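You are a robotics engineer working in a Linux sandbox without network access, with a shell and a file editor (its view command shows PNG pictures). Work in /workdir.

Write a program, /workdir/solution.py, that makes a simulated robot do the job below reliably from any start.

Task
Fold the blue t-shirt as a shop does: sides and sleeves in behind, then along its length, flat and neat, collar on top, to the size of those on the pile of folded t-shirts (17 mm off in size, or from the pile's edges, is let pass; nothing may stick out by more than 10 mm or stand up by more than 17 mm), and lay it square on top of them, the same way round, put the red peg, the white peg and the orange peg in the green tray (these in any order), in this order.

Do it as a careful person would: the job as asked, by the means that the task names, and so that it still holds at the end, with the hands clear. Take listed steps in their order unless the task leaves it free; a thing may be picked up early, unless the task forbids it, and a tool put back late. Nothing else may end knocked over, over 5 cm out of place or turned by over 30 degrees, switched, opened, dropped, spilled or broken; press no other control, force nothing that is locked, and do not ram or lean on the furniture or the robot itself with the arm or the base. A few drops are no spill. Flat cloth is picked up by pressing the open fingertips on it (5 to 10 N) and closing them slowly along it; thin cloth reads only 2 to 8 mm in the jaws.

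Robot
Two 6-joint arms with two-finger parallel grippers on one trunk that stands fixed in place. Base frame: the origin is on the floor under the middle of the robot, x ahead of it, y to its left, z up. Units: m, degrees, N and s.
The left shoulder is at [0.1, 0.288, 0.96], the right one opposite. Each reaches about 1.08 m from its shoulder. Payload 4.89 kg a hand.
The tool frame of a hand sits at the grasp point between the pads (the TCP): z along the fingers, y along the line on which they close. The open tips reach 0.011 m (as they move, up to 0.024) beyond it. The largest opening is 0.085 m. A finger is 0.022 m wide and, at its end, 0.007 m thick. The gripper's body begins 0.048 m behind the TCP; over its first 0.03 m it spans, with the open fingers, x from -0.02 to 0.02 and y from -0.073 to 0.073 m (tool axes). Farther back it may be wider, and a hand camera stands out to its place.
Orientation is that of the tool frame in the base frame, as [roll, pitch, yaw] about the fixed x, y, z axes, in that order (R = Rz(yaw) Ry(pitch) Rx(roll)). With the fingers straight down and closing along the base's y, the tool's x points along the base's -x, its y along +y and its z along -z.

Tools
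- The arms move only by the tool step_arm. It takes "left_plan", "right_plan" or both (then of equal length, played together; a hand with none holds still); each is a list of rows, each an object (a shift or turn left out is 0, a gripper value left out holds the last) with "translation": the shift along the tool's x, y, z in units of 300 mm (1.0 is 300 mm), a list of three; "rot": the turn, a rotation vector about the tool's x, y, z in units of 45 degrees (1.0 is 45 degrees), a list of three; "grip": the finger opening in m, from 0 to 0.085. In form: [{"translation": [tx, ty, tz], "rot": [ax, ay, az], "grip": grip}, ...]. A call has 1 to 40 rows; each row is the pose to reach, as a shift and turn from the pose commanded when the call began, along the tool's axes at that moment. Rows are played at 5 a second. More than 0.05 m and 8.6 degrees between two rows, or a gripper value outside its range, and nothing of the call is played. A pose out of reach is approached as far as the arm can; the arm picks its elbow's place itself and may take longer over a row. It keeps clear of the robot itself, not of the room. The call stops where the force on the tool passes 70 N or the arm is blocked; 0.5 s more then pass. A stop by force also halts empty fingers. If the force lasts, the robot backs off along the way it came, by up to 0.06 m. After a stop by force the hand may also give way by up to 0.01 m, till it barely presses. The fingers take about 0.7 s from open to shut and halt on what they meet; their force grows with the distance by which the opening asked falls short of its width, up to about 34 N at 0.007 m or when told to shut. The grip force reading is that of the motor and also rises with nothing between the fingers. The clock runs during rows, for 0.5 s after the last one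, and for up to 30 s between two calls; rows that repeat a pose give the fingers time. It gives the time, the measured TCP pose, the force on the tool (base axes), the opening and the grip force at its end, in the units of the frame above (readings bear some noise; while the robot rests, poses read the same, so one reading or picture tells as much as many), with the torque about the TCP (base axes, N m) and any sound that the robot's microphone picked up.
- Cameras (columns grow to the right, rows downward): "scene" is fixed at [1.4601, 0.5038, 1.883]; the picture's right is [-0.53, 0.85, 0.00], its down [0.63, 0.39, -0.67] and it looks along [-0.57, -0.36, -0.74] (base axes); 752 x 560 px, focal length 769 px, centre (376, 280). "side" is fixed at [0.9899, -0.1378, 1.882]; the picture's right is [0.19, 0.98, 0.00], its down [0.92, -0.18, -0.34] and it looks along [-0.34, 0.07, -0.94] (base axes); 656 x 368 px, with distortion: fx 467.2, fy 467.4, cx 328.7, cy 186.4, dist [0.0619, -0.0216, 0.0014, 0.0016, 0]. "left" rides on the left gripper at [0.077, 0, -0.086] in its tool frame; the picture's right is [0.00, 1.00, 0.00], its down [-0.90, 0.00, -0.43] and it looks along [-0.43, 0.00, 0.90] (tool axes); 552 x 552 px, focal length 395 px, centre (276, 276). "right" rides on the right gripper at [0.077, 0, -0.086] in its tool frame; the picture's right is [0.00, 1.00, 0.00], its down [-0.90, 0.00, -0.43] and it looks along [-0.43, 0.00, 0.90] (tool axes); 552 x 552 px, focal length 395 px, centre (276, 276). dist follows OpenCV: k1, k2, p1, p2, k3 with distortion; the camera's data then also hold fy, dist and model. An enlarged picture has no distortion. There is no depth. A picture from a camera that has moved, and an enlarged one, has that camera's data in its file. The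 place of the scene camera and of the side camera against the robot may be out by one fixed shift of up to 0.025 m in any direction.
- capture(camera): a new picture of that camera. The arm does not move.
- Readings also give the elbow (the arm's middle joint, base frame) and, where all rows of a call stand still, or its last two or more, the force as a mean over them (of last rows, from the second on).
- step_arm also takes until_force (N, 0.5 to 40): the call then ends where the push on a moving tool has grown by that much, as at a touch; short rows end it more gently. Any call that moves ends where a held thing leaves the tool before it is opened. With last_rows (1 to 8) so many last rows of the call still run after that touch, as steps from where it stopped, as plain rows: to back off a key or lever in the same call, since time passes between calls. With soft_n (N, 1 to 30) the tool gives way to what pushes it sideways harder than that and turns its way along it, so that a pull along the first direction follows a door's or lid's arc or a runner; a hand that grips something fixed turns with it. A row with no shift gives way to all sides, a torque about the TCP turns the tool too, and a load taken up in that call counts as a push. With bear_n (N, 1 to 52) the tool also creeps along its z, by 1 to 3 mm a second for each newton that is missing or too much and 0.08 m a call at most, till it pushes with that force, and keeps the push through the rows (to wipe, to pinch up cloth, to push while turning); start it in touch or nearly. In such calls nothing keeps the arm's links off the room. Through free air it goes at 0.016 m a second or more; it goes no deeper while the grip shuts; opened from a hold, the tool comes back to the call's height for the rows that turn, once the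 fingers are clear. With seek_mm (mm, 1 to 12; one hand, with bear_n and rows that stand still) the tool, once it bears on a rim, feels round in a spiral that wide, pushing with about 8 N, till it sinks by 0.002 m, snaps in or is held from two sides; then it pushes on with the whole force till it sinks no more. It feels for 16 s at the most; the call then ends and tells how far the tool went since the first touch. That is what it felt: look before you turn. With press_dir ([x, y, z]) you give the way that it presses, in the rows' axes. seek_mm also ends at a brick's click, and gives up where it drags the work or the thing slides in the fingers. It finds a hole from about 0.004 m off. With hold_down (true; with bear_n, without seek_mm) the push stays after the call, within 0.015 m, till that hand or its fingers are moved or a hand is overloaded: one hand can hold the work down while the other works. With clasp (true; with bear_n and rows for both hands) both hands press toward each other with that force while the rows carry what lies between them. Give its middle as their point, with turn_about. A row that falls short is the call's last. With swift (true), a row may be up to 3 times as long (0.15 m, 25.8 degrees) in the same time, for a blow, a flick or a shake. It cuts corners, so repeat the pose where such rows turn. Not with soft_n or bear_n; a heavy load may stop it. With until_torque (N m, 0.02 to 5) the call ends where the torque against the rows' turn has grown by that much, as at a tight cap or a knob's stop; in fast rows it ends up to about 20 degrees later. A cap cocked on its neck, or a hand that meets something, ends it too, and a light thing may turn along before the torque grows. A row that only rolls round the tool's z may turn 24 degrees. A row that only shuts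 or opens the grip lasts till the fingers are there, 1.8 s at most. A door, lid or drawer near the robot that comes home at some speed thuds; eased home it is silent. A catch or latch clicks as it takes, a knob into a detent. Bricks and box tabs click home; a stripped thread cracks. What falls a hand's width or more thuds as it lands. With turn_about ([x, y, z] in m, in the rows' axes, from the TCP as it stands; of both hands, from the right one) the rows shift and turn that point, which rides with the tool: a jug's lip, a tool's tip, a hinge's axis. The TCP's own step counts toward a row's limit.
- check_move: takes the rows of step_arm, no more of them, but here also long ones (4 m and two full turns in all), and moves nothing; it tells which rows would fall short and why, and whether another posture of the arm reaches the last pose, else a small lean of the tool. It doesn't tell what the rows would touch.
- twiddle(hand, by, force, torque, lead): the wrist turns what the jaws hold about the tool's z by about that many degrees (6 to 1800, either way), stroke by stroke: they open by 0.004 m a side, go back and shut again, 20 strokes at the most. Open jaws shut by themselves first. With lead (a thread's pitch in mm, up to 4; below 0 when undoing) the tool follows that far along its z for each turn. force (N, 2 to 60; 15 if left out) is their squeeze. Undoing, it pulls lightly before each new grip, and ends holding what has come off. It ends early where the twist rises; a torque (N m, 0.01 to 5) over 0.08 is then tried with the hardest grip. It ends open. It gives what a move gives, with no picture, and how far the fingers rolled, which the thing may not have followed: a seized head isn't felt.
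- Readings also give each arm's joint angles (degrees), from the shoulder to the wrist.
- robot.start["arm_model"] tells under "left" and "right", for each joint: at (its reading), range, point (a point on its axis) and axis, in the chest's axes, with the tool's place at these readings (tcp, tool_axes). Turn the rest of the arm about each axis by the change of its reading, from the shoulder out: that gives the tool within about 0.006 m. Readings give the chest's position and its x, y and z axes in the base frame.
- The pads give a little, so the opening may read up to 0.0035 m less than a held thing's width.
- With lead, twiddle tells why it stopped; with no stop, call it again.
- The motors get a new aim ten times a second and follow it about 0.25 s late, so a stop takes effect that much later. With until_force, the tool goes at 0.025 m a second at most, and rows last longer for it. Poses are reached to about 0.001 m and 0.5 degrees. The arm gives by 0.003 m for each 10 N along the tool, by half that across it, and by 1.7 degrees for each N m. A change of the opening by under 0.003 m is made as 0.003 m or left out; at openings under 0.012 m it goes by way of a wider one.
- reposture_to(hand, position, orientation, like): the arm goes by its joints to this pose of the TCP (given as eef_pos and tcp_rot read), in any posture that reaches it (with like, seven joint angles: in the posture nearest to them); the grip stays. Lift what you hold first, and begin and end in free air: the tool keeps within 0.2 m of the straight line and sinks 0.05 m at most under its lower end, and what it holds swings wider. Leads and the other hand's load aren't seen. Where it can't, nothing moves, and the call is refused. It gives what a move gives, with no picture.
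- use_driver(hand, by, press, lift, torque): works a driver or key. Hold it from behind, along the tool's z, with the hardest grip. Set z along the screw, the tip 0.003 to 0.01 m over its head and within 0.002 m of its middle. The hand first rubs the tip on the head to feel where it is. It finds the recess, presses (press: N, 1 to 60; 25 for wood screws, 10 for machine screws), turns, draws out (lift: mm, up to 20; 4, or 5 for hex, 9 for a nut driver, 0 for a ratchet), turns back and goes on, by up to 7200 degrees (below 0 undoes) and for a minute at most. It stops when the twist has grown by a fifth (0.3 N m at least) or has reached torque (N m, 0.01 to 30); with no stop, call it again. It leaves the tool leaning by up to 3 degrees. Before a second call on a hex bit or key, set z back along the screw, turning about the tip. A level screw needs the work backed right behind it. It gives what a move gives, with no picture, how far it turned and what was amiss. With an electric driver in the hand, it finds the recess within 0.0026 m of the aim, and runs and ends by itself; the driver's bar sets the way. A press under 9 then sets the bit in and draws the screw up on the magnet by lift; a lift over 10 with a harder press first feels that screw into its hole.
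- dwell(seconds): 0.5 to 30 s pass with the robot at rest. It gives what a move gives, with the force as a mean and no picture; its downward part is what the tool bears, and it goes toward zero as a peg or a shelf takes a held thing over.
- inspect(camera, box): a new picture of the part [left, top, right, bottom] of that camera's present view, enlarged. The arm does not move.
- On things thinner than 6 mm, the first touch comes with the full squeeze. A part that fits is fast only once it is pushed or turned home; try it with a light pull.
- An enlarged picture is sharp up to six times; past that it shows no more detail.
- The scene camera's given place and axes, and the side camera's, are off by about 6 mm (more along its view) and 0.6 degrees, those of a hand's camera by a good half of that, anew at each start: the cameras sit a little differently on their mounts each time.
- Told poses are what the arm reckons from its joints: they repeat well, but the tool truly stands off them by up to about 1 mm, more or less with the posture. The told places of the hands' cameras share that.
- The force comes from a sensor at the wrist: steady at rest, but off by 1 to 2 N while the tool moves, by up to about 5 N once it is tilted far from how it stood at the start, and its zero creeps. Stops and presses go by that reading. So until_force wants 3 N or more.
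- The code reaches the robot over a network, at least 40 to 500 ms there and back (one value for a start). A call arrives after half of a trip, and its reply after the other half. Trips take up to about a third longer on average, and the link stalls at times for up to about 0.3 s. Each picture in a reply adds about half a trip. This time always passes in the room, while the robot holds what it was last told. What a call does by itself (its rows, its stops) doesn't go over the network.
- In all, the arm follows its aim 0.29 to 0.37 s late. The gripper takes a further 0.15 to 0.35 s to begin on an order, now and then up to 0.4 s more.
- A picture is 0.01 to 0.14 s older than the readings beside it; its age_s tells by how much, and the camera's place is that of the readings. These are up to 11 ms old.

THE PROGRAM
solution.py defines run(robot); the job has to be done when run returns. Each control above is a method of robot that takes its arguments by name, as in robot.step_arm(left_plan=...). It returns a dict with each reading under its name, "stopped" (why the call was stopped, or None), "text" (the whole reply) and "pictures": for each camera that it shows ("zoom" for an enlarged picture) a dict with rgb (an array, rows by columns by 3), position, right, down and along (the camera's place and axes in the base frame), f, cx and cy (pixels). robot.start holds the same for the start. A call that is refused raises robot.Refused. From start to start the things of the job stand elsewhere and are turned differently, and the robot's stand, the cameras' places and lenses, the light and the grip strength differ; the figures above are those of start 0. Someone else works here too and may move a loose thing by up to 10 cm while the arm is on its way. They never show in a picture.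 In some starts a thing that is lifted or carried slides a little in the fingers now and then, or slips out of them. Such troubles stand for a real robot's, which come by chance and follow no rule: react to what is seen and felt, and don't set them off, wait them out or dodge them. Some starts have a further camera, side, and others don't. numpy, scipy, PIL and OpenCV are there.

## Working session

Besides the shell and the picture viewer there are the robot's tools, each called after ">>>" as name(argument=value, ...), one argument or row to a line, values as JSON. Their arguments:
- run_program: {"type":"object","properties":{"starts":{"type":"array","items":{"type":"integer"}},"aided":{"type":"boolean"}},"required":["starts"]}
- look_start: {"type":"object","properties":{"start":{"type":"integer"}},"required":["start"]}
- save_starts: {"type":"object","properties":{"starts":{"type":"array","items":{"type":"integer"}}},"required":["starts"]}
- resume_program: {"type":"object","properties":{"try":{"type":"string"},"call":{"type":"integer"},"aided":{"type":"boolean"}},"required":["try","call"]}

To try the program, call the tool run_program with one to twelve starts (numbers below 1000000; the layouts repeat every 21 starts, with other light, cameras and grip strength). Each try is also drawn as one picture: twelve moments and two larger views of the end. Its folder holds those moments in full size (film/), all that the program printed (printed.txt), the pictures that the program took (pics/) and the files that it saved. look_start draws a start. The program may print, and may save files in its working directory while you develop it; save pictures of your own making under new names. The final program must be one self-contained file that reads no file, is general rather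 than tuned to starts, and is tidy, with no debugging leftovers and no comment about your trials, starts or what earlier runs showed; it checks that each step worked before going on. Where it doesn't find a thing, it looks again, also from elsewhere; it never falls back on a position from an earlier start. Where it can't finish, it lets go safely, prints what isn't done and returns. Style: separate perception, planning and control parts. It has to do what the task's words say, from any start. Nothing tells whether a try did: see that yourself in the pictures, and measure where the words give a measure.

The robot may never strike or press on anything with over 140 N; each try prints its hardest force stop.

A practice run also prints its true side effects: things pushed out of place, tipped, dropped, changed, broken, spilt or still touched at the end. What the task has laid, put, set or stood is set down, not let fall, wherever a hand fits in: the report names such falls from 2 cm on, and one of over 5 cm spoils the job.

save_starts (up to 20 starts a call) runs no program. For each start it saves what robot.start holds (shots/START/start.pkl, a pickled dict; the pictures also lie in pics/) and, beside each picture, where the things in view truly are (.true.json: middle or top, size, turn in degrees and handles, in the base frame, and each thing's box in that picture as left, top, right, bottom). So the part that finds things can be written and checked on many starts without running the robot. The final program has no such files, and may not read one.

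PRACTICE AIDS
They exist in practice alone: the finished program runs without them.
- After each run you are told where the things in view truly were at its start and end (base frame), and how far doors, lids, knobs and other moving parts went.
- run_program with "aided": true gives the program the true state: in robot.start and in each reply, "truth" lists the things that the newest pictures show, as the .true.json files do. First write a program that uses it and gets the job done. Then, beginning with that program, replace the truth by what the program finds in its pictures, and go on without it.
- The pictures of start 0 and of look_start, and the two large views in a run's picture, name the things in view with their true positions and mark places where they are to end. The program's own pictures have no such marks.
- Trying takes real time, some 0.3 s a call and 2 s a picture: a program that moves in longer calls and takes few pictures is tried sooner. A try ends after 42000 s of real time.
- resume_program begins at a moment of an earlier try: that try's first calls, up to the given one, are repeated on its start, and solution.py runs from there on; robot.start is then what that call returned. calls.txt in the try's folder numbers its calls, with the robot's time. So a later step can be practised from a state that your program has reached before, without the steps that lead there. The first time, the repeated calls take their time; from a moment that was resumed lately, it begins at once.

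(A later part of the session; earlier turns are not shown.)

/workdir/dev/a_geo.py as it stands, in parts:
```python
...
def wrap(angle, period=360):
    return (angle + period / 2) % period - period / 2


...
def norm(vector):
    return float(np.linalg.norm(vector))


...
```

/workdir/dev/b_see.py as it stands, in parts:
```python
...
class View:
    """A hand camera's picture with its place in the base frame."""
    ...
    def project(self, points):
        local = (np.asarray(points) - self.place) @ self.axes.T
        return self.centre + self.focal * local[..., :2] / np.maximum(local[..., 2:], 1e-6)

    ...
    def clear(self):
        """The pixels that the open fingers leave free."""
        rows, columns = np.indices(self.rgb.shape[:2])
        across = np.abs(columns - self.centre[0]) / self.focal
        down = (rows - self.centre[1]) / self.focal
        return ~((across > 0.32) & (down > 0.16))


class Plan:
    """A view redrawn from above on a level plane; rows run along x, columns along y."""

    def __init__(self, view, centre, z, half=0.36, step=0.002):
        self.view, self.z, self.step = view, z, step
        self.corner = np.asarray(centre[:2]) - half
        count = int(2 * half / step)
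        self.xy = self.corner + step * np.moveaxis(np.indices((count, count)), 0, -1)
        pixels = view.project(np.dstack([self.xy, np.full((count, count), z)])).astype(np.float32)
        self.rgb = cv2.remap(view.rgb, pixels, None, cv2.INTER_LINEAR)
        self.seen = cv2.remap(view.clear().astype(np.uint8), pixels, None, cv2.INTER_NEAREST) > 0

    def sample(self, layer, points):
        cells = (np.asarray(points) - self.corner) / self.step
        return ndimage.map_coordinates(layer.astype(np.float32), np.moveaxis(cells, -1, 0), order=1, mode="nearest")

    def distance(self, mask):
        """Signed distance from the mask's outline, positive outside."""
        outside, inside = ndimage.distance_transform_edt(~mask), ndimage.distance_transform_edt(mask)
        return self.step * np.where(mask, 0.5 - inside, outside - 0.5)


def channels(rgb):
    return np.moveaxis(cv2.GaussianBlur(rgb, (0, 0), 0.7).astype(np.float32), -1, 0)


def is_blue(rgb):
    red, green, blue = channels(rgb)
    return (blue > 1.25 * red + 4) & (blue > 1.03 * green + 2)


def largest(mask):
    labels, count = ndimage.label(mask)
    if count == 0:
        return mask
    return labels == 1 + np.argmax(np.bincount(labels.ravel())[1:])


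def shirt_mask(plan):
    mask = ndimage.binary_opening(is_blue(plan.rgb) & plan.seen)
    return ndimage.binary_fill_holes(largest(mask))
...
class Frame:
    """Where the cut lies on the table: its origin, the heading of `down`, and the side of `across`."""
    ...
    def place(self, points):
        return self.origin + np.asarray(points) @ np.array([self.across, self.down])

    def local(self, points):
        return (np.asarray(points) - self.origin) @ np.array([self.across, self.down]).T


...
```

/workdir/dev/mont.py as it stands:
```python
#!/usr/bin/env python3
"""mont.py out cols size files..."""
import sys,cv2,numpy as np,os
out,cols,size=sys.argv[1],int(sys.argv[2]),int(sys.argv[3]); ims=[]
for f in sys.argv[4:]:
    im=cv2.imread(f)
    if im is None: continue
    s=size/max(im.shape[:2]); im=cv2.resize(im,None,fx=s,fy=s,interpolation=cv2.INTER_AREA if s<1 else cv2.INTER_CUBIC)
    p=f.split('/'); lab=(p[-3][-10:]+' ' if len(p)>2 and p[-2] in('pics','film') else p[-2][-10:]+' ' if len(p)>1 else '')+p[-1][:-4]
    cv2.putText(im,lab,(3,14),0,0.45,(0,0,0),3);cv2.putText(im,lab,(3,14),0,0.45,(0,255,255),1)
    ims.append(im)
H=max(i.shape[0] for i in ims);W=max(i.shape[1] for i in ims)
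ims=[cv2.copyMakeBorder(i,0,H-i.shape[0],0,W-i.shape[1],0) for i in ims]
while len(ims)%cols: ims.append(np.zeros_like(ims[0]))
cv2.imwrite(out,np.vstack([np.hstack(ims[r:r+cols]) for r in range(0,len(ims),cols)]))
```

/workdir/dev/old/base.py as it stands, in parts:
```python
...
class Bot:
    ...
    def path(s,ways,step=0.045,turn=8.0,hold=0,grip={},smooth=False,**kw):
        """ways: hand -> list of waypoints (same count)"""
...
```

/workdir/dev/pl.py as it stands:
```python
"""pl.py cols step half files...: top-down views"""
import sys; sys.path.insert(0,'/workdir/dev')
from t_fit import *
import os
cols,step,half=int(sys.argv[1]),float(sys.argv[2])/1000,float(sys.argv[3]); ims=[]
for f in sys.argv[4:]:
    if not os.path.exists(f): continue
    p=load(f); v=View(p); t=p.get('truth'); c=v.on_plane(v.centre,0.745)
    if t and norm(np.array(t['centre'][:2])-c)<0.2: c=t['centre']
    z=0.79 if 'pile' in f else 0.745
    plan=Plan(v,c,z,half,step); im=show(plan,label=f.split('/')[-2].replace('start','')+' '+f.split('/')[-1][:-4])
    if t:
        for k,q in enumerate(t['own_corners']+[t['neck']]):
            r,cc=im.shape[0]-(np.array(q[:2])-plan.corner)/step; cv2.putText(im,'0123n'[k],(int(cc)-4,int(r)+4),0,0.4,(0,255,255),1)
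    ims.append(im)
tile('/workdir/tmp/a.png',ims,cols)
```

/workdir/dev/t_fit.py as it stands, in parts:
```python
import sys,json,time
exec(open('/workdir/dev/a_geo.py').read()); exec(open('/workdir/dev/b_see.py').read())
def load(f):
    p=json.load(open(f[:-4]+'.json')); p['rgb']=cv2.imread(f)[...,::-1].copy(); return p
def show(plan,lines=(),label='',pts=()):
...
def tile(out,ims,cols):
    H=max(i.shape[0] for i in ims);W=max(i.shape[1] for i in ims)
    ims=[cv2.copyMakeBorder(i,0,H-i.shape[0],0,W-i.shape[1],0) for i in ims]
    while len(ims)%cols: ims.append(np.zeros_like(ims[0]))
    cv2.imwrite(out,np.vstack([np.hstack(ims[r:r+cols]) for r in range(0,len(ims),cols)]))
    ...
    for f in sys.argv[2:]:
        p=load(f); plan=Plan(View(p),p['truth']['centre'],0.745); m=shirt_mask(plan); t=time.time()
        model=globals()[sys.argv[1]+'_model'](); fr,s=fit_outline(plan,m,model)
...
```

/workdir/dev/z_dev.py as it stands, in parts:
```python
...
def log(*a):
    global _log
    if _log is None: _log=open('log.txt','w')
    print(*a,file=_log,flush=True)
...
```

View /workdir/tmp/b.png

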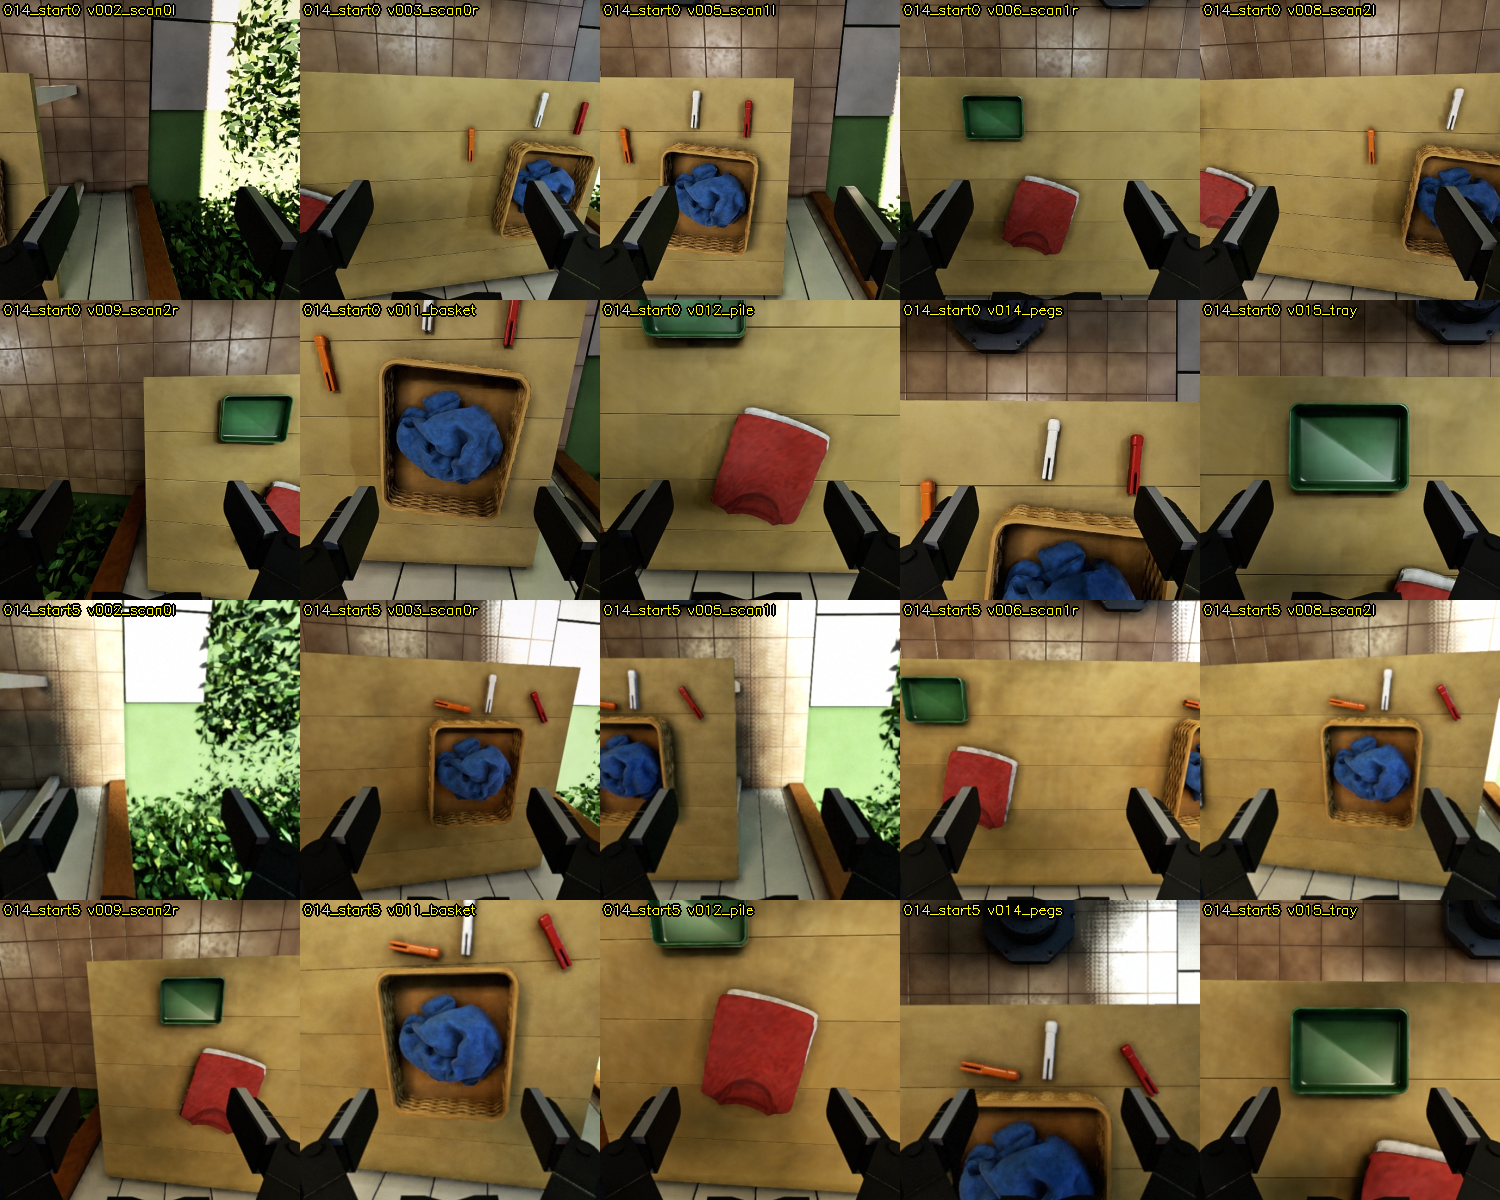

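```bash
cd /workdir; cat > tmp/col.py <<'E'
import sys,glob; sys.path.insert(0,'dev')
from t_fit import *
import collections
S=collections.defaultdict(list)
for s in range(20):
    d=glob.glob(f'runs/01[45]_start{s}')[0]; T=json.load(open(d+'/all.json'))
    tx,ty=T['peg dish']['top'][:2]
    for f in sorted(glob.glob(d+'/v*.png')):
        v=View(load(f)); rgb=cv2.GaussianBlur(v.rgb,(0,0),0.8).astype('f4'); clear=v.clear()
        def col(P):
            px=v.project(np.array(P)); c,r=np.round(px).astype(int)
            if 5<c<547 and 5<r<547 and clear[r,c]: return rgb[r,c]+1
        tab=[col([x,y,0.74]) for x in np.arange(tx-0.08,tx+0.55,0.03) for y in np.arange(ty-0.2,ty+1.0,0.03)]; tab=[t for t in tab if t is not None]
        if len(tab)<100: continue
        t=np.median(tab,0); S['table_raw'].append([np.log(t[0]/t[1]),np.log(t[2]/t[1]),np.log(t[1]/128)])
        def add(n,P):
            c=col(P)
            if c is not None:
                l=np.log(c/t); S[n].append([l[0]-l[1],l[2]-l[1],l[1]]); l=np.log(c); S[n+'_raw'].append([l[0]-l[1],l[2]-l[1],l[1]-np.log(128)])
        for n in ('red peg','white peg','orange peg'): add(n,np.array(T[n]['centre'])+[0,0,0.006])
        for k in (-0.04,0,0.04):
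            add('tray',[tx,ty+k,0.745]); add('pile',np.array(T['folded red t-shirt']['centre'])+[k,0,0.011]); add('shirt',np.array(T['blue t-shirt']['centre'])+[k,0,0.03])
            add('floor',[tx-0.14,ty+0.4+8*k,0.74]); add('tab2',[tx-0.07,ty+0.3+4*k,0.74]); add('tab3',[tx+0.5,ty+0.4+4*k,0.74])
        b=T['wicker basket']; F=Frame(b['centre'][:2],b['yaw'],1)
        for p in ([0.115,0],[-0.115,0],[0,0.14],[0,-0.14]): add('rim',np.r_[F.place(p),0.808])
for k,v in S.items():
    v=np.array(v); print(f'{k:16s}',len(v),*[np.round(np.percentile(v[:,i],[1,10,50,90,99]),2) for i in range(3)])
E
python3 tmp/col.py
```

```text
table_raw        172 [0.12 0.15 0.22 0.32 0.38] [-0.85 -0.74 -0.62 -0.49 -0.42] [-0.89 -0.53 -0.07  0.21  0.36]
red peg          76 [0.16 0.62 1.35 1.64 2.04] [-0.44 -0.06  0.19  0.45  0.77] [-2.59 -1.8  -1.28 -0.4   0.02]
red peg_raw      76 [0.44 0.82 1.55 1.88 2.31] [-1.1  -0.69 -0.35 -0.1   0.02] [-3.3  -2.29 -1.37 -0.61 -0.13]
white peg        81 [-0.3  -0.24 -0.19 -0.15 -0.09] [0.29 0.43 0.53 0.59 0.71] [-0.21  0.36  0.62  0.79  1.08]
white peg_raw    81 [-0.04 -0.01  0.02  0.09  0.14] [-0.19 -0.11 -0.05 -0.    0.01] [-0.07  0.16  0.53  0.68  0.69]
orange peg       84 [0.07 0.21 0.46 0.69 1.12] [-1.7  -1.12 -0.75 -0.15  0.11] [-1.68 -0.81 -0.16  0.03  0.38]
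orange peg_raw   84 [0.27 0.44 0.69 0.95 1.35] [-2.35 -1.73 -1.32 -0.69 -0.41] [-2.25 -1.02 -0.22  0.18  0.36]
floor            182 [-0.22 -0.15  0.    0.14  0.23] [-0.12  0.15  0.31  0.54  0.72] [-1.18 -0.59 -0.14  0.36  1.29]
floor_raw        182 [0.   0.07 0.22 0.35 0.46] [-0.71 -0.5  -0.3  -0.11 -0.03] [-1.58 -0.88 -0.18  0.44  0.62]
tab2             173 [-0.12 -0.09 -0.06 -0.02  0.05] [-0.03  0.02  0.09  0.16  0.22] [-0.12  0.05  0.22  0.36  0.45]
tab2_raw         173 [0.06 0.08 0.15 0.24 0.29] [-0.76 -0.67 -0.56 -0.43 -0.36] [-0.63 -0.28  0.22  0.43  0.52]
tab3             112 [-0.08 -0.02  0.01  0.04  0.07] [-0.21 -0.13 -0.06  0.01  0.05] [-0.34 -0.25 -0.07  0.03  0.2 ]
tab3_raw         112 [0.1  0.14 0.21 0.3  0.34] [-0.91 -0.84 -0.71 -0.59 -0.51] [-0.99 -0.5  -0.09  0.16  0.36]
rim              247 [-0.05  0.02  0.09  0.22  0.75] [-0.75 -0.42 -0.17 -0.01  0.46] [-3.45 -1.33 -0.14  0.2   0.33]
rim_raw          247 [0.16 0.22 0.32 0.47 0.98] [-1.36 -1.03 -0.74 -0.58 -0.21] [-3.62 -1.51 -0.24  0.22  0.41]
shirt            180 [-1.29 -1.01 -0.77 -0.61 -0.53] [0.81 0.9  1.05 1.29 1.48] [-1.98 -1.29 -0.71 -0.38 -0.21]
shirt_raw        180 [-1.01 -0.77 -0.54 -0.39 -0.32] [0.27 0.37 0.5  0.65 0.84] [-2.77 -1.63 -0.78 -0.3  -0.14]
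tray             218 [-0.97 -0.86 -0.67 -0.47 -0.37] [-0.12 -0.06  0.12  0.31  0.44] [-0.39 -0.28 -0.06  0.18  0.3 ]
tray_raw         218 [-0.74 -0.65 -0.44 -0.27 -0.15] [-0.87 -0.74 -0.54 -0.34 -0.23] [-0.94 -0.65 -0.12  0.15  0.39]
pile             137 [0.77 0.84 0.94 1.12 1.48] [0.17 0.28 0.38 0.45 0.5 ] [-2.17 -1.61 -1.05 -0.79 -0.71]
pile_raw         137 [0.96 1.04 1.18 1.42 1.75] [-0.61 -0.48 -0.29 -0.16 -0.11] [-2.55 -1.81 -1.11 -0.67 -0.52]
```

```bash
cd /workdir; ls runs/011_start13/*.png runs/012_start13/*.png; python3 dev/mont.py tmp/b.png 5 300 runs/011_start13/v*.png
```

```text
runs/011_start13/film.png
runs/011_start13/v002_strip.png
runs/011_start13/v010_turned.png
runs/011_start13/v015_lenhang.png
runs/011_start13/v021_packet.png
runs/011_start13/v028_beside.png
runs/011_start13/v033_climb.png
runs/011_start13/v038_pile.png
runs/012_start13/film.png
runs/012_start13/v008_turned.png
runs/012_start13/v013_lenhang.png
runs/012_start13/v019_packet.png
runs/012_start13/v026_beside.png
runs/012_start13/v031_climb.png
runs/012_start13/v036_pile.png
```

View /workdir/tmp/b.png

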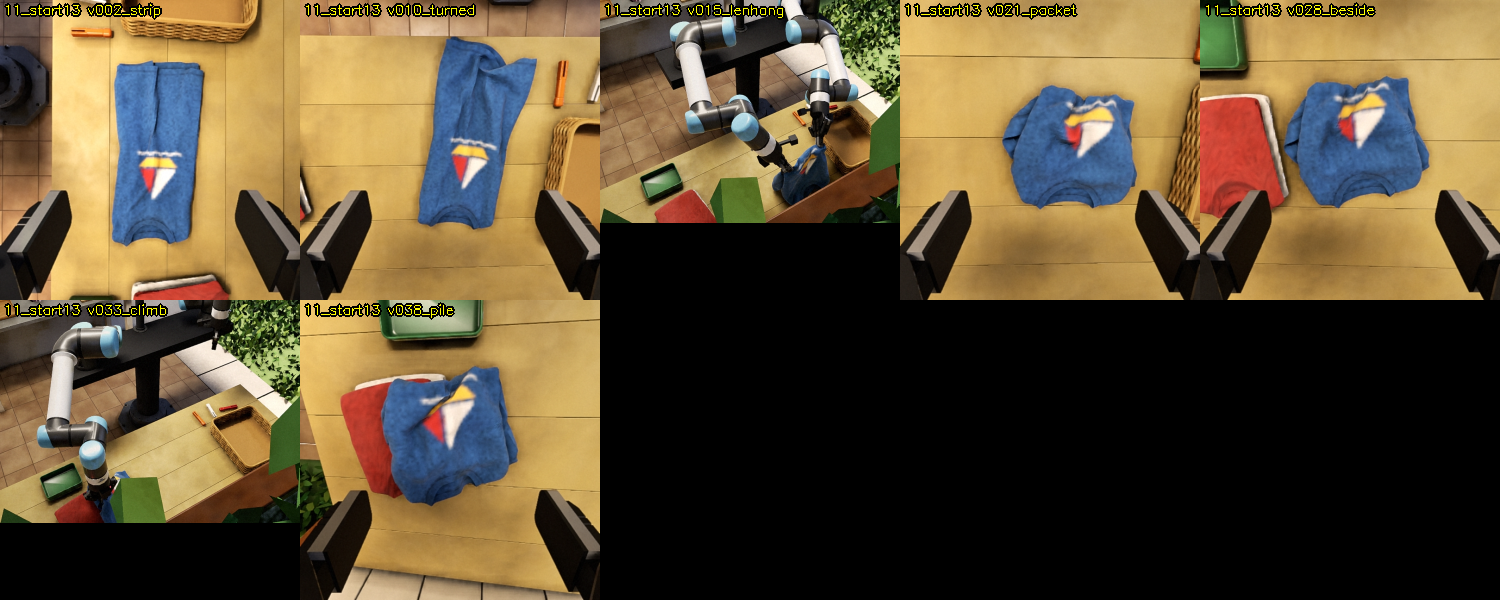

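```bash
cd /workdir
cd dev; python3 - <<'E'
s=open('b_see.py').read()
a=s.index('class Plan:'); b=s.index('def largest')
s=s[:a]+'''class Plan:
    """Views redrawn from above on a level plane; rows run along x, columns along y."""

    def __init__(self, views, centre, z, half=0.36, step=0.002):
        self.views, self.z, self.step = views, z, step
        self.corner = np.asarray(centre[:2]) - half
        shape = tuple((2 * np.ones(2) * half / step).astype(int))
        self.xy = self.corner + step * np.moveaxis(np.indices(shape), 0, -1)
        self.rgb, nearest = np.zeros(shape + (3,), np.uint8), np.full(shape, np.inf)
        for view in views:
            pixels = view.project(np.dstack([self.xy, np.full(shape, z)])).astype(np.float32)
            seen = cv2.remap(view.clear().astype(np.uint8), pixels, None, cv2.INTER_NEAREST) > 0
            distance = np.where(seen, np.linalg.norm(self.xy - view.place[:2], axis=-1), np.inf)
            better = distance < nearest
            self.rgb[better] = cv2.remap(view.rgb, pixels, None, cv2.INTER_LINEAR)[better]
            nearest[better] = distance[better]
        self.seen = np.isfinite(nearest)

    def sample(self, layer, points):
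        cells = (np.asarray(points) - self.corner) / self.step
        return ndimage.map_coordinates(layer.astype(np.float32), np.moveaxis(cells, -1, 0), order=1, mode="nearest")

    def distance(self, mask):
        """Signed distance from the mask's outline, positive outside."""
        outside, inside = ndimage.distance_transform_edt(~mask), ndimage.distance_transform_edt(mask)
        return self.step * np.where(mask, 0.5 - inside, outside - 0.5)


def channels(rgb):
    return np.moveaxis(cv2.GaussianBlur(rgb, (0, 0), 0.7).astype(np.float32), -1, 0)


def tints(rgb):
    """Logarithms of red over green, of blue over green and of the brightness."""
    red, green, blue = np.log(channels(rgb) + 2)
    return red - green, blue - green, green


def is_blue(rgb):
    red, green, blue = channels(rgb)
    return (blue > 1.25 * red + 4) & (blue > 1.03 * green + 2)


'''+s[b:]
open('b_see.py','w').write(s)
E
cat > b2_things.py <<'E'
class Box(Frame):
    """A rectangle lying level: its middle, the heading of its length, and [width, length]."""

    def __init__(self, centre, angle, size):
        super().__init__(np.asarray(centre[:2], float), angle, 1)
        self.size = np.asarray(size, float)

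    @classmethod
    def around(cls, points):
        centre, size, angle = cv2.minAreaRect(np.float32(points) * 1000)
        angle += 90 * (size[1] > size[0])
        return cls(np.array(centre) / 1000, wrap(angle, 180), np.sort(size) / 1000)

    def moved(self, centre, angle=None):
        return Box(centre, self.angle if angle is None else angle, self.size)

    def corners(self):
        return self.place(np.array([[1, -1], [1, 1], [-1, 1], [-1, -1]]) * self.size / 2)

    def gap(self, points):
        """How far points lie outside; negative inside."""
        beyond = np.abs(self.local(points)) - self.size / 2
        return np.linalg.norm(np.maximum(beyond, 0), axis=-1) + np.minimum(beyond.max(-1), 0)

    def low(self):
        return self.corners().min(0)

    def high(self):
        return self.corners().max(0)


def wood_tints(plan):
    """The tints of a plan, measured from those of the table top."""
    redness, blueness, light = tints(plan.rgb)
    wood = plan.seen & (np.abs(redness - 0.22) < 0.25) & (np.abs(blueness + 0.65) < 0.3)
    if wood.sum() < 100:
        return redness - 0.22, blueness + 0.65, light - np.median(light)
    return [layer - np.median(layer[wood]) for layer in (redness, blueness, light)]


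def find_table(plan):
    """The table top, whose edges run along x and y."""
    redness, blueness, light = wood_tints(plan)
    wood = plan.seen * (np.exp(-(redness / 0.2) ** 2 - (blueness / 0.25) ** 2 - (light / 1.2) ** 2) - 0.45)
    spans = [slice(None), slice(None)]
    for axis in (1, 0, 1, 0):
        sums = np.r_[0, np.cumsum(np.moveaxis(wood, axis, 0)[:, spans[1 - axis]].sum(1))]
        end = np.argmax(sums - np.minimum.accumulate(sums))
        spans[axis] = slice(np.argmin(sums[:end + 1]), end)
    low, high = (plan.corner + plan.step * (np.array([getattr(span, end) for span in spans]) - 0.5)
                 for end in ("start", "stop"))
    return Box((low + high) / 2, 90, high - low)


def colour_mask(plan, colour):
    redness, blueness, light = wood_tints(plan)
    return plan.seen & {"red": (redness > 0.55) & (blueness > -0.3),
                        "green": (redness < -0.3) & (blueness < 0.5),
                        "orange": (redness > 0.22) & (blueness < -0.2) & (redness - blueness > 0.65) & (light > -1),
                        "white": (blueness > 0.33) & (np.abs(redness + 0.18) < 0.2) & (light > -0.1)}[colour]


def find_box(plan, mask, size, slack):
    """The patch of the mask that is nearest to a rectangle of that size, or None."""
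    labels, _ = ndimage.label(ndimage.binary_fill_holes(mask))
    best, found = 1.0, None
    for label in np.flatnonzero(np.bincount(labels.ravel()) * plan.step ** 2 > 0.3 * np.prod(size)):
        if label:
            box = Box.around(plan.xy[labels == label])
            miss = norm((box.size - size) / slack)
            if miss < best:
                best, found = miss, box
    return found


def find_tray(plan):
    return find_box(plan, ndimage.binary_closing(colour_mask(plan, "green"), iterations=2), TRAY_SIZE, 0.04)


def find_peg(plan, colour, allowed):
    mask = ndimage.binary_closing(colour_mask(plan, colour) & allowed, iterations=max(1, round(0.003 / plan.step)))
    return find_box(plan, ndimage.binary_opening(mask), PEG_SIZE, np.array([0.016, 0.03]))


def find_basket(plan, inside):
    """The wickerwork round a point, told from the table by its texture."""
    light = tints(plan.rgb)[2]
    texture = ndimage.gaussian_filter(np.abs(light - ndimage.gaussian_filter(light, 0.004 / plan.step)), 0.003 / plan.step)
    return texture


TRAY_SIZE, PEG_SIZE, BASKET_SIZE, PILE_SIZE = (0.11, 0.15), (0.019, 0.096), (0.24, 0.29), (0.189, 0.229)
E
sed -i "s/Plan(View(p),/Plan([View(p)],/; s#exec(open('/workdir/dev/b_see.py').read())#exec(open('/workdir/dev/b_see.py').read()); exec(open('/workdir/dev/b2_things.py').read())#" t_fit.py; sed -i 's/Plan(v,c/Plan([v],c/' pl.py
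cat > t_scene.py <<'E'
import sys,glob; sys.path.insert(0,'/workdir/dev')
from t_fit import *
np.set_printoptions(precision=3,suppress=True,linewidth=200)
ims=[]
for s in range(20):
    d=glob.glob(f'/workdir/runs/01[45]_start{s}')[0]; T=json.load(open(d+'/all.json')); tx,ty=T['peg dish']['top'][:2]
    t0=time.time(); plan=Plan([View(load(f)) for f in sorted(glob.glob(d+'/v*scan*.png'))],(0.93,0),0.745,np.array([0.5,1.25]),0.003)
    tb=find_table(plan); on=tb.gap(plan.xy)<0
    tray=find_tray(plan); pile=find_box(plan,colour_mask(plan,'red')&on,PILE_SIZE,0.08)
    pegs={c:find_peg(plan,c,on&(pile.gap(plan.xy)>0.04)) for c in ('red','white','orange')}
    e=lambda b,n: None if b is None else int(1000*norm(b.origin-T[n]['centre'][:2]))
    print(s,tb.low()-[tx,ty],tb.high()-[tx,ty],e(tray,'green tray'),e(pile,'folded red t-shirt'),[e(b,c+' peg') for c,b in pegs.items()],round(time.time()-t0,1))
    if s in (0,4,5,9,13,16): ims.append(show(plan,pts=np.vstack([b.corners() for b in [tb,tray,pile,*pegs.values()] if b]),label=str(s)))
tile('/workdir/tmp/a.png',ims,2)
E
python3 t_scene.py
```

```text
0 [-0.103 -0.274] [0.593 1.052] 2 11 [2, 4, 1] 0.4
1 [-0.096 -0.512] [0.595 1.048] 6 15 [5, 4, None] 0.4Traceback (most recent call last):
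  File "/workdir/dev/t_scene.py", line 10, in <module>
    pegs={c:find_peg(plan,c,on&(pile.gap(plan.xy)>0.04)) for c in ('red','white','orange')}
                                ^^^^^^^^
AttributeError: 'NoneType' object has no attribute 'gap'
```

View /workdir/tmp/a.png

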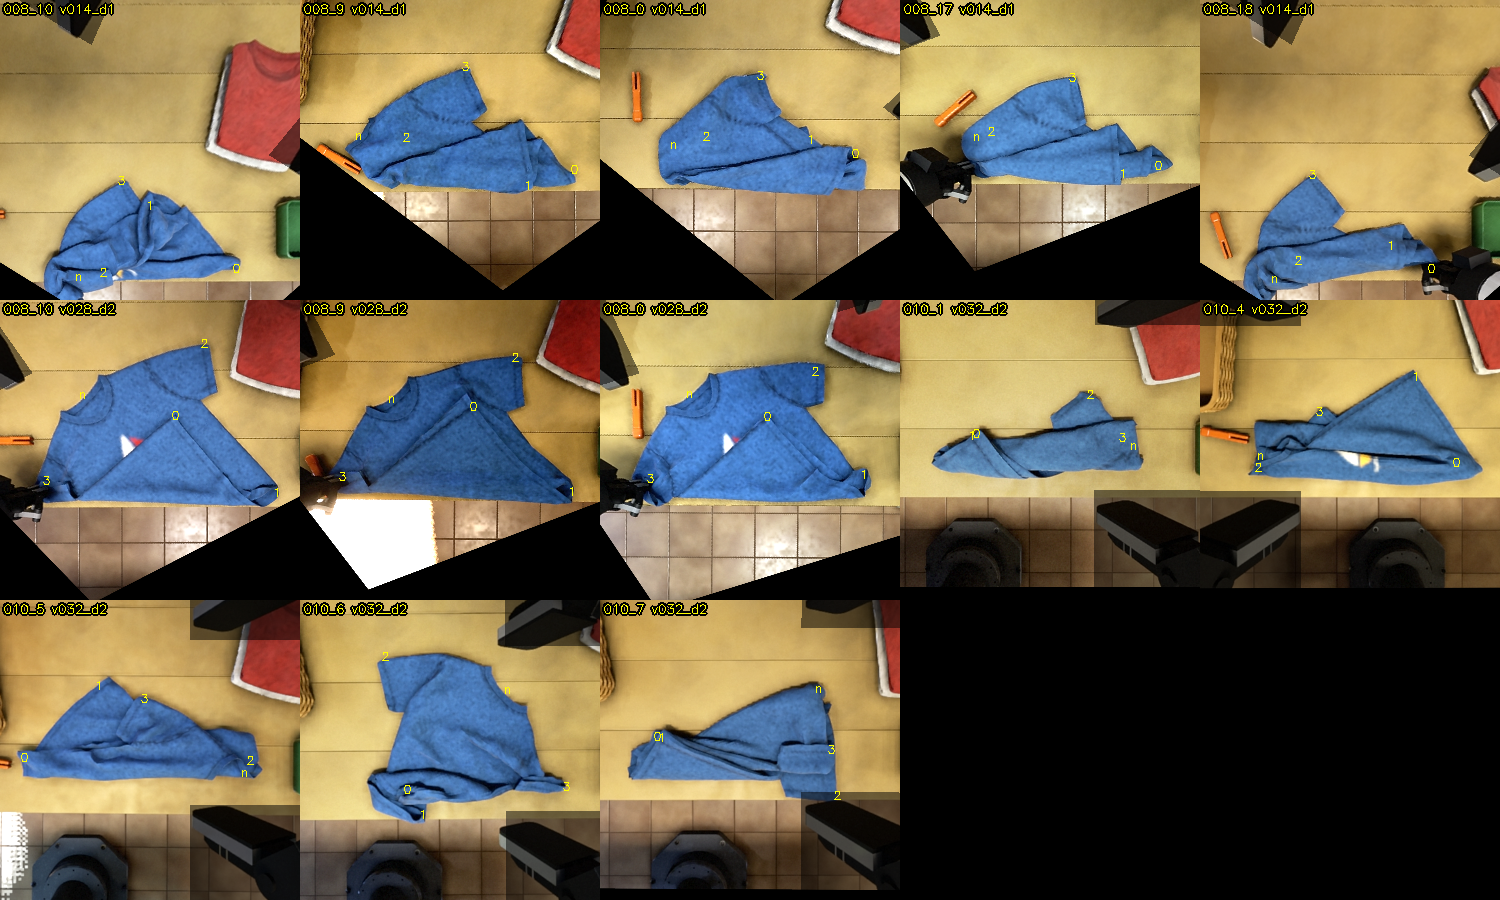

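```bash
cd /workdir/dev; sed -i "s/on&(pile.gap(plan.xy)>0.04)) for c/on\&(pile.gap(plan.xy)>0.04) if pile else on) for c/; s/if s in (0,4,5,9,13,16)/if s in eval(sys.argv[1])/" t_scene.py; python3 t_scene.py "(1,2,4,9,13,16)"
```

```text
0 [-0.103 -0.274] [0.593 1.052] 2 11 [2, 4, 1] 0.4
1 [-0.096 -0.512] [0.595 1.048] 6 15 [5, 4, None] 0.4
2 [-0.097  0.065] [0.584 1.054] 5 None [2, 3, None] 0.3
3 [-0.097 -0.278] [0.596 1.051] 5 15 [5, 4, 6] 0.4
4 [-0.102 -0.276] [0.592 1.047] 6 18 [3, 6, 0] 0.4
5 [-0.096 -0.274] [0.604 1.049] 8 15 [3, 2, 7] 0.4
6 [-0.102 -0.274] [0.588 1.052] 5 7 [2, 4, 1] 0.4
7 [-0.103 -0.269] [0.596 1.047] 3 11 [4, 4, 5] 0.3
8 [-0.105 -0.274] [0.586 1.058] 4 2 [8, 7, 4] 0.4
9 [-0.102 -0.276] [0.586 1.044] 3 11 [9, 9, 10] 0.4
10 [-0.102 -0.273] [0.588 1.05 ] 1 5 [5, 5, 3] 0.4
11 [-0.103 -0.276] [0.596 1.052] 5 16 [2, 5, 4] 0.4
12 [-0.102 -0.266] [0.588 1.052] 0 6 [3, 2, 3] 0.4
13 [-0.102 -0.278] [0.604 1.044] 5 11 [8, 0, 4] 0.3
14 [-0.099 -0.512] [0.592 1.054] 4 12 [1, 3, 1] 0.3
15 [-0.102 -0.274] [0.595 1.055] 2 6 [5, 4, 8] 0.3
16 [-0.096 -0.462] [0.592 1.056] 5 13 [6, 5, 4] 0.3
17 [-0.099 -0.27 ] [0.588 1.054] 2 10 [5, 3, 6] 0.3
18 [-0.102 -0.279] [0.595 1.055] 4 13 [6, 8, 6] 0.4
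19 [-0.093 -0.462] [0.595 1.05 ] 8 13 [3, 2, 8] 0.4
```

View /workdir/tmp/a.png

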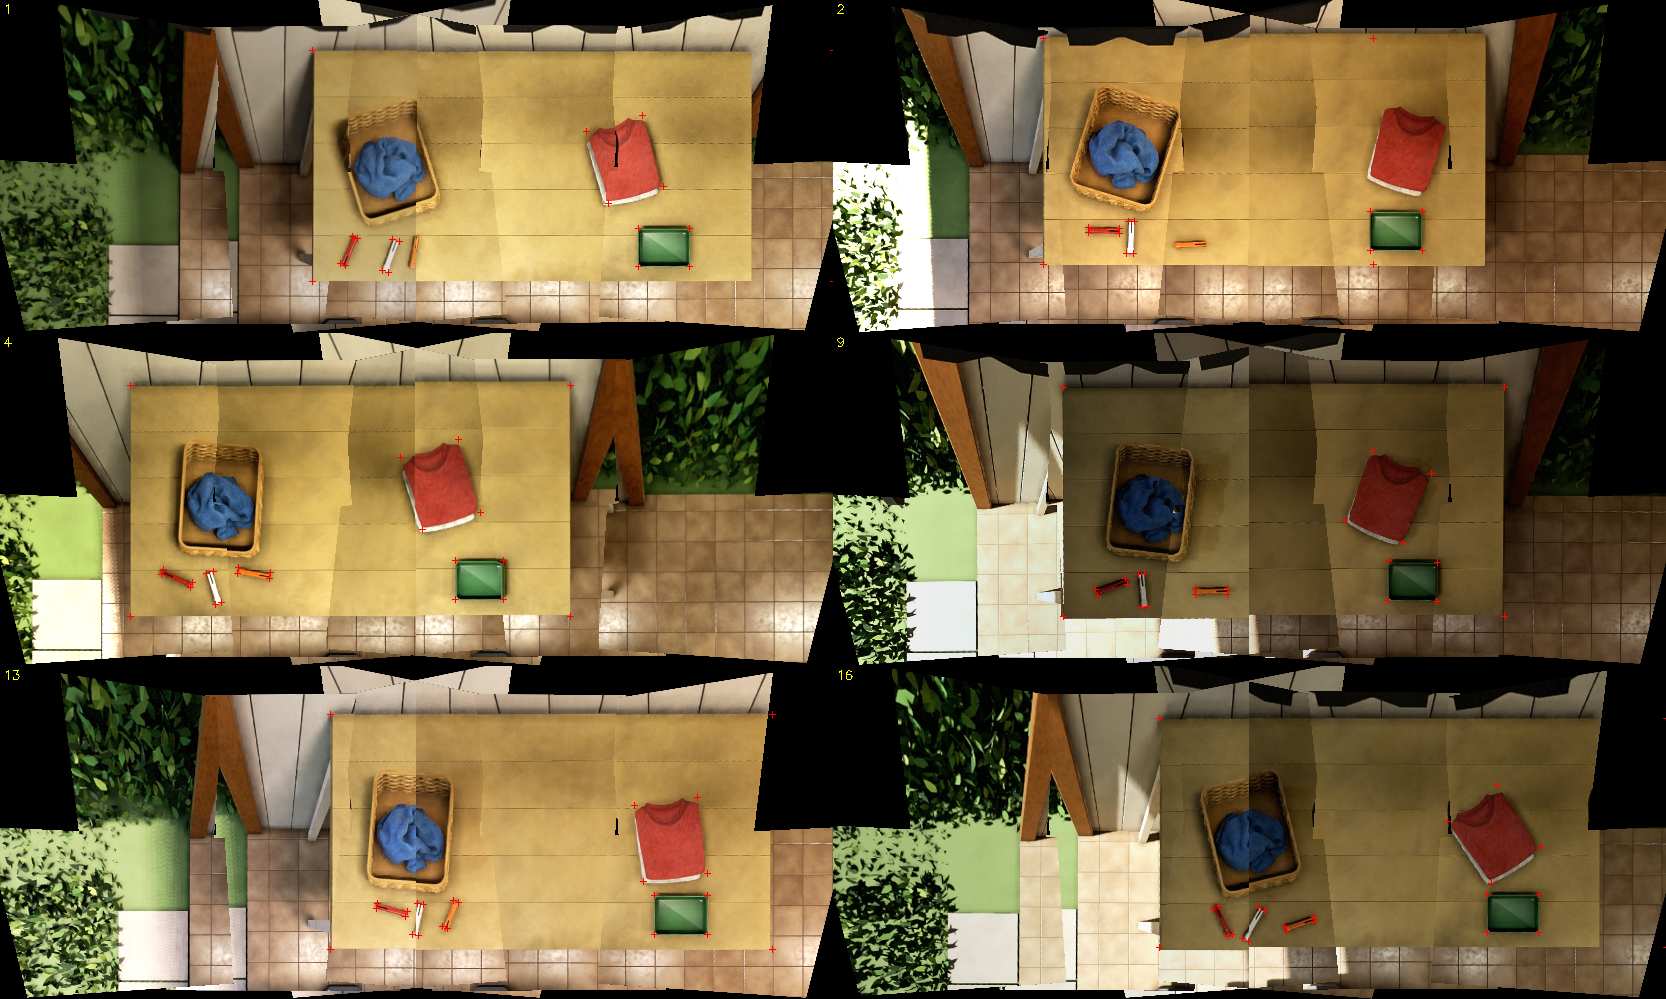

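```bash
cd /workdir/dev; cat > t_basket.py <<'E'
import sys,glob; sys.path.insert(0,'/workdir/dev')
from t_fit import *
ims=[]
for s in (0,1,5,9,13,16,2,7,11,18):
    d=glob.glob(f'/workdir/runs/01[45]_start{s}')[0]; T=json.load(open(d+'/all.json'))
    v=View(load(glob.glob(d+'/v*basket.png')[0])); plan=Plan([v],T['wicker basket']['centre'],0.81,0.24,0.002)
    t=find_basket(plan,None); ims.append(show(plan,label=str(s)))
    r,b,l=wood_tints(plan)
    ims.append(np.clip(np.dstack([t*2000,t*2000,t*2000]),0,255).astype('u1')[::-1,::-1])
    ims.append(np.clip(128+np.dstack([r-b]*3)*300,0,255).astype('u1')[::-1,::-1])
tile('/workdir/tmp/a.png',ims,6)
E
python3 t_basket.py
```

```text
(no output)
```

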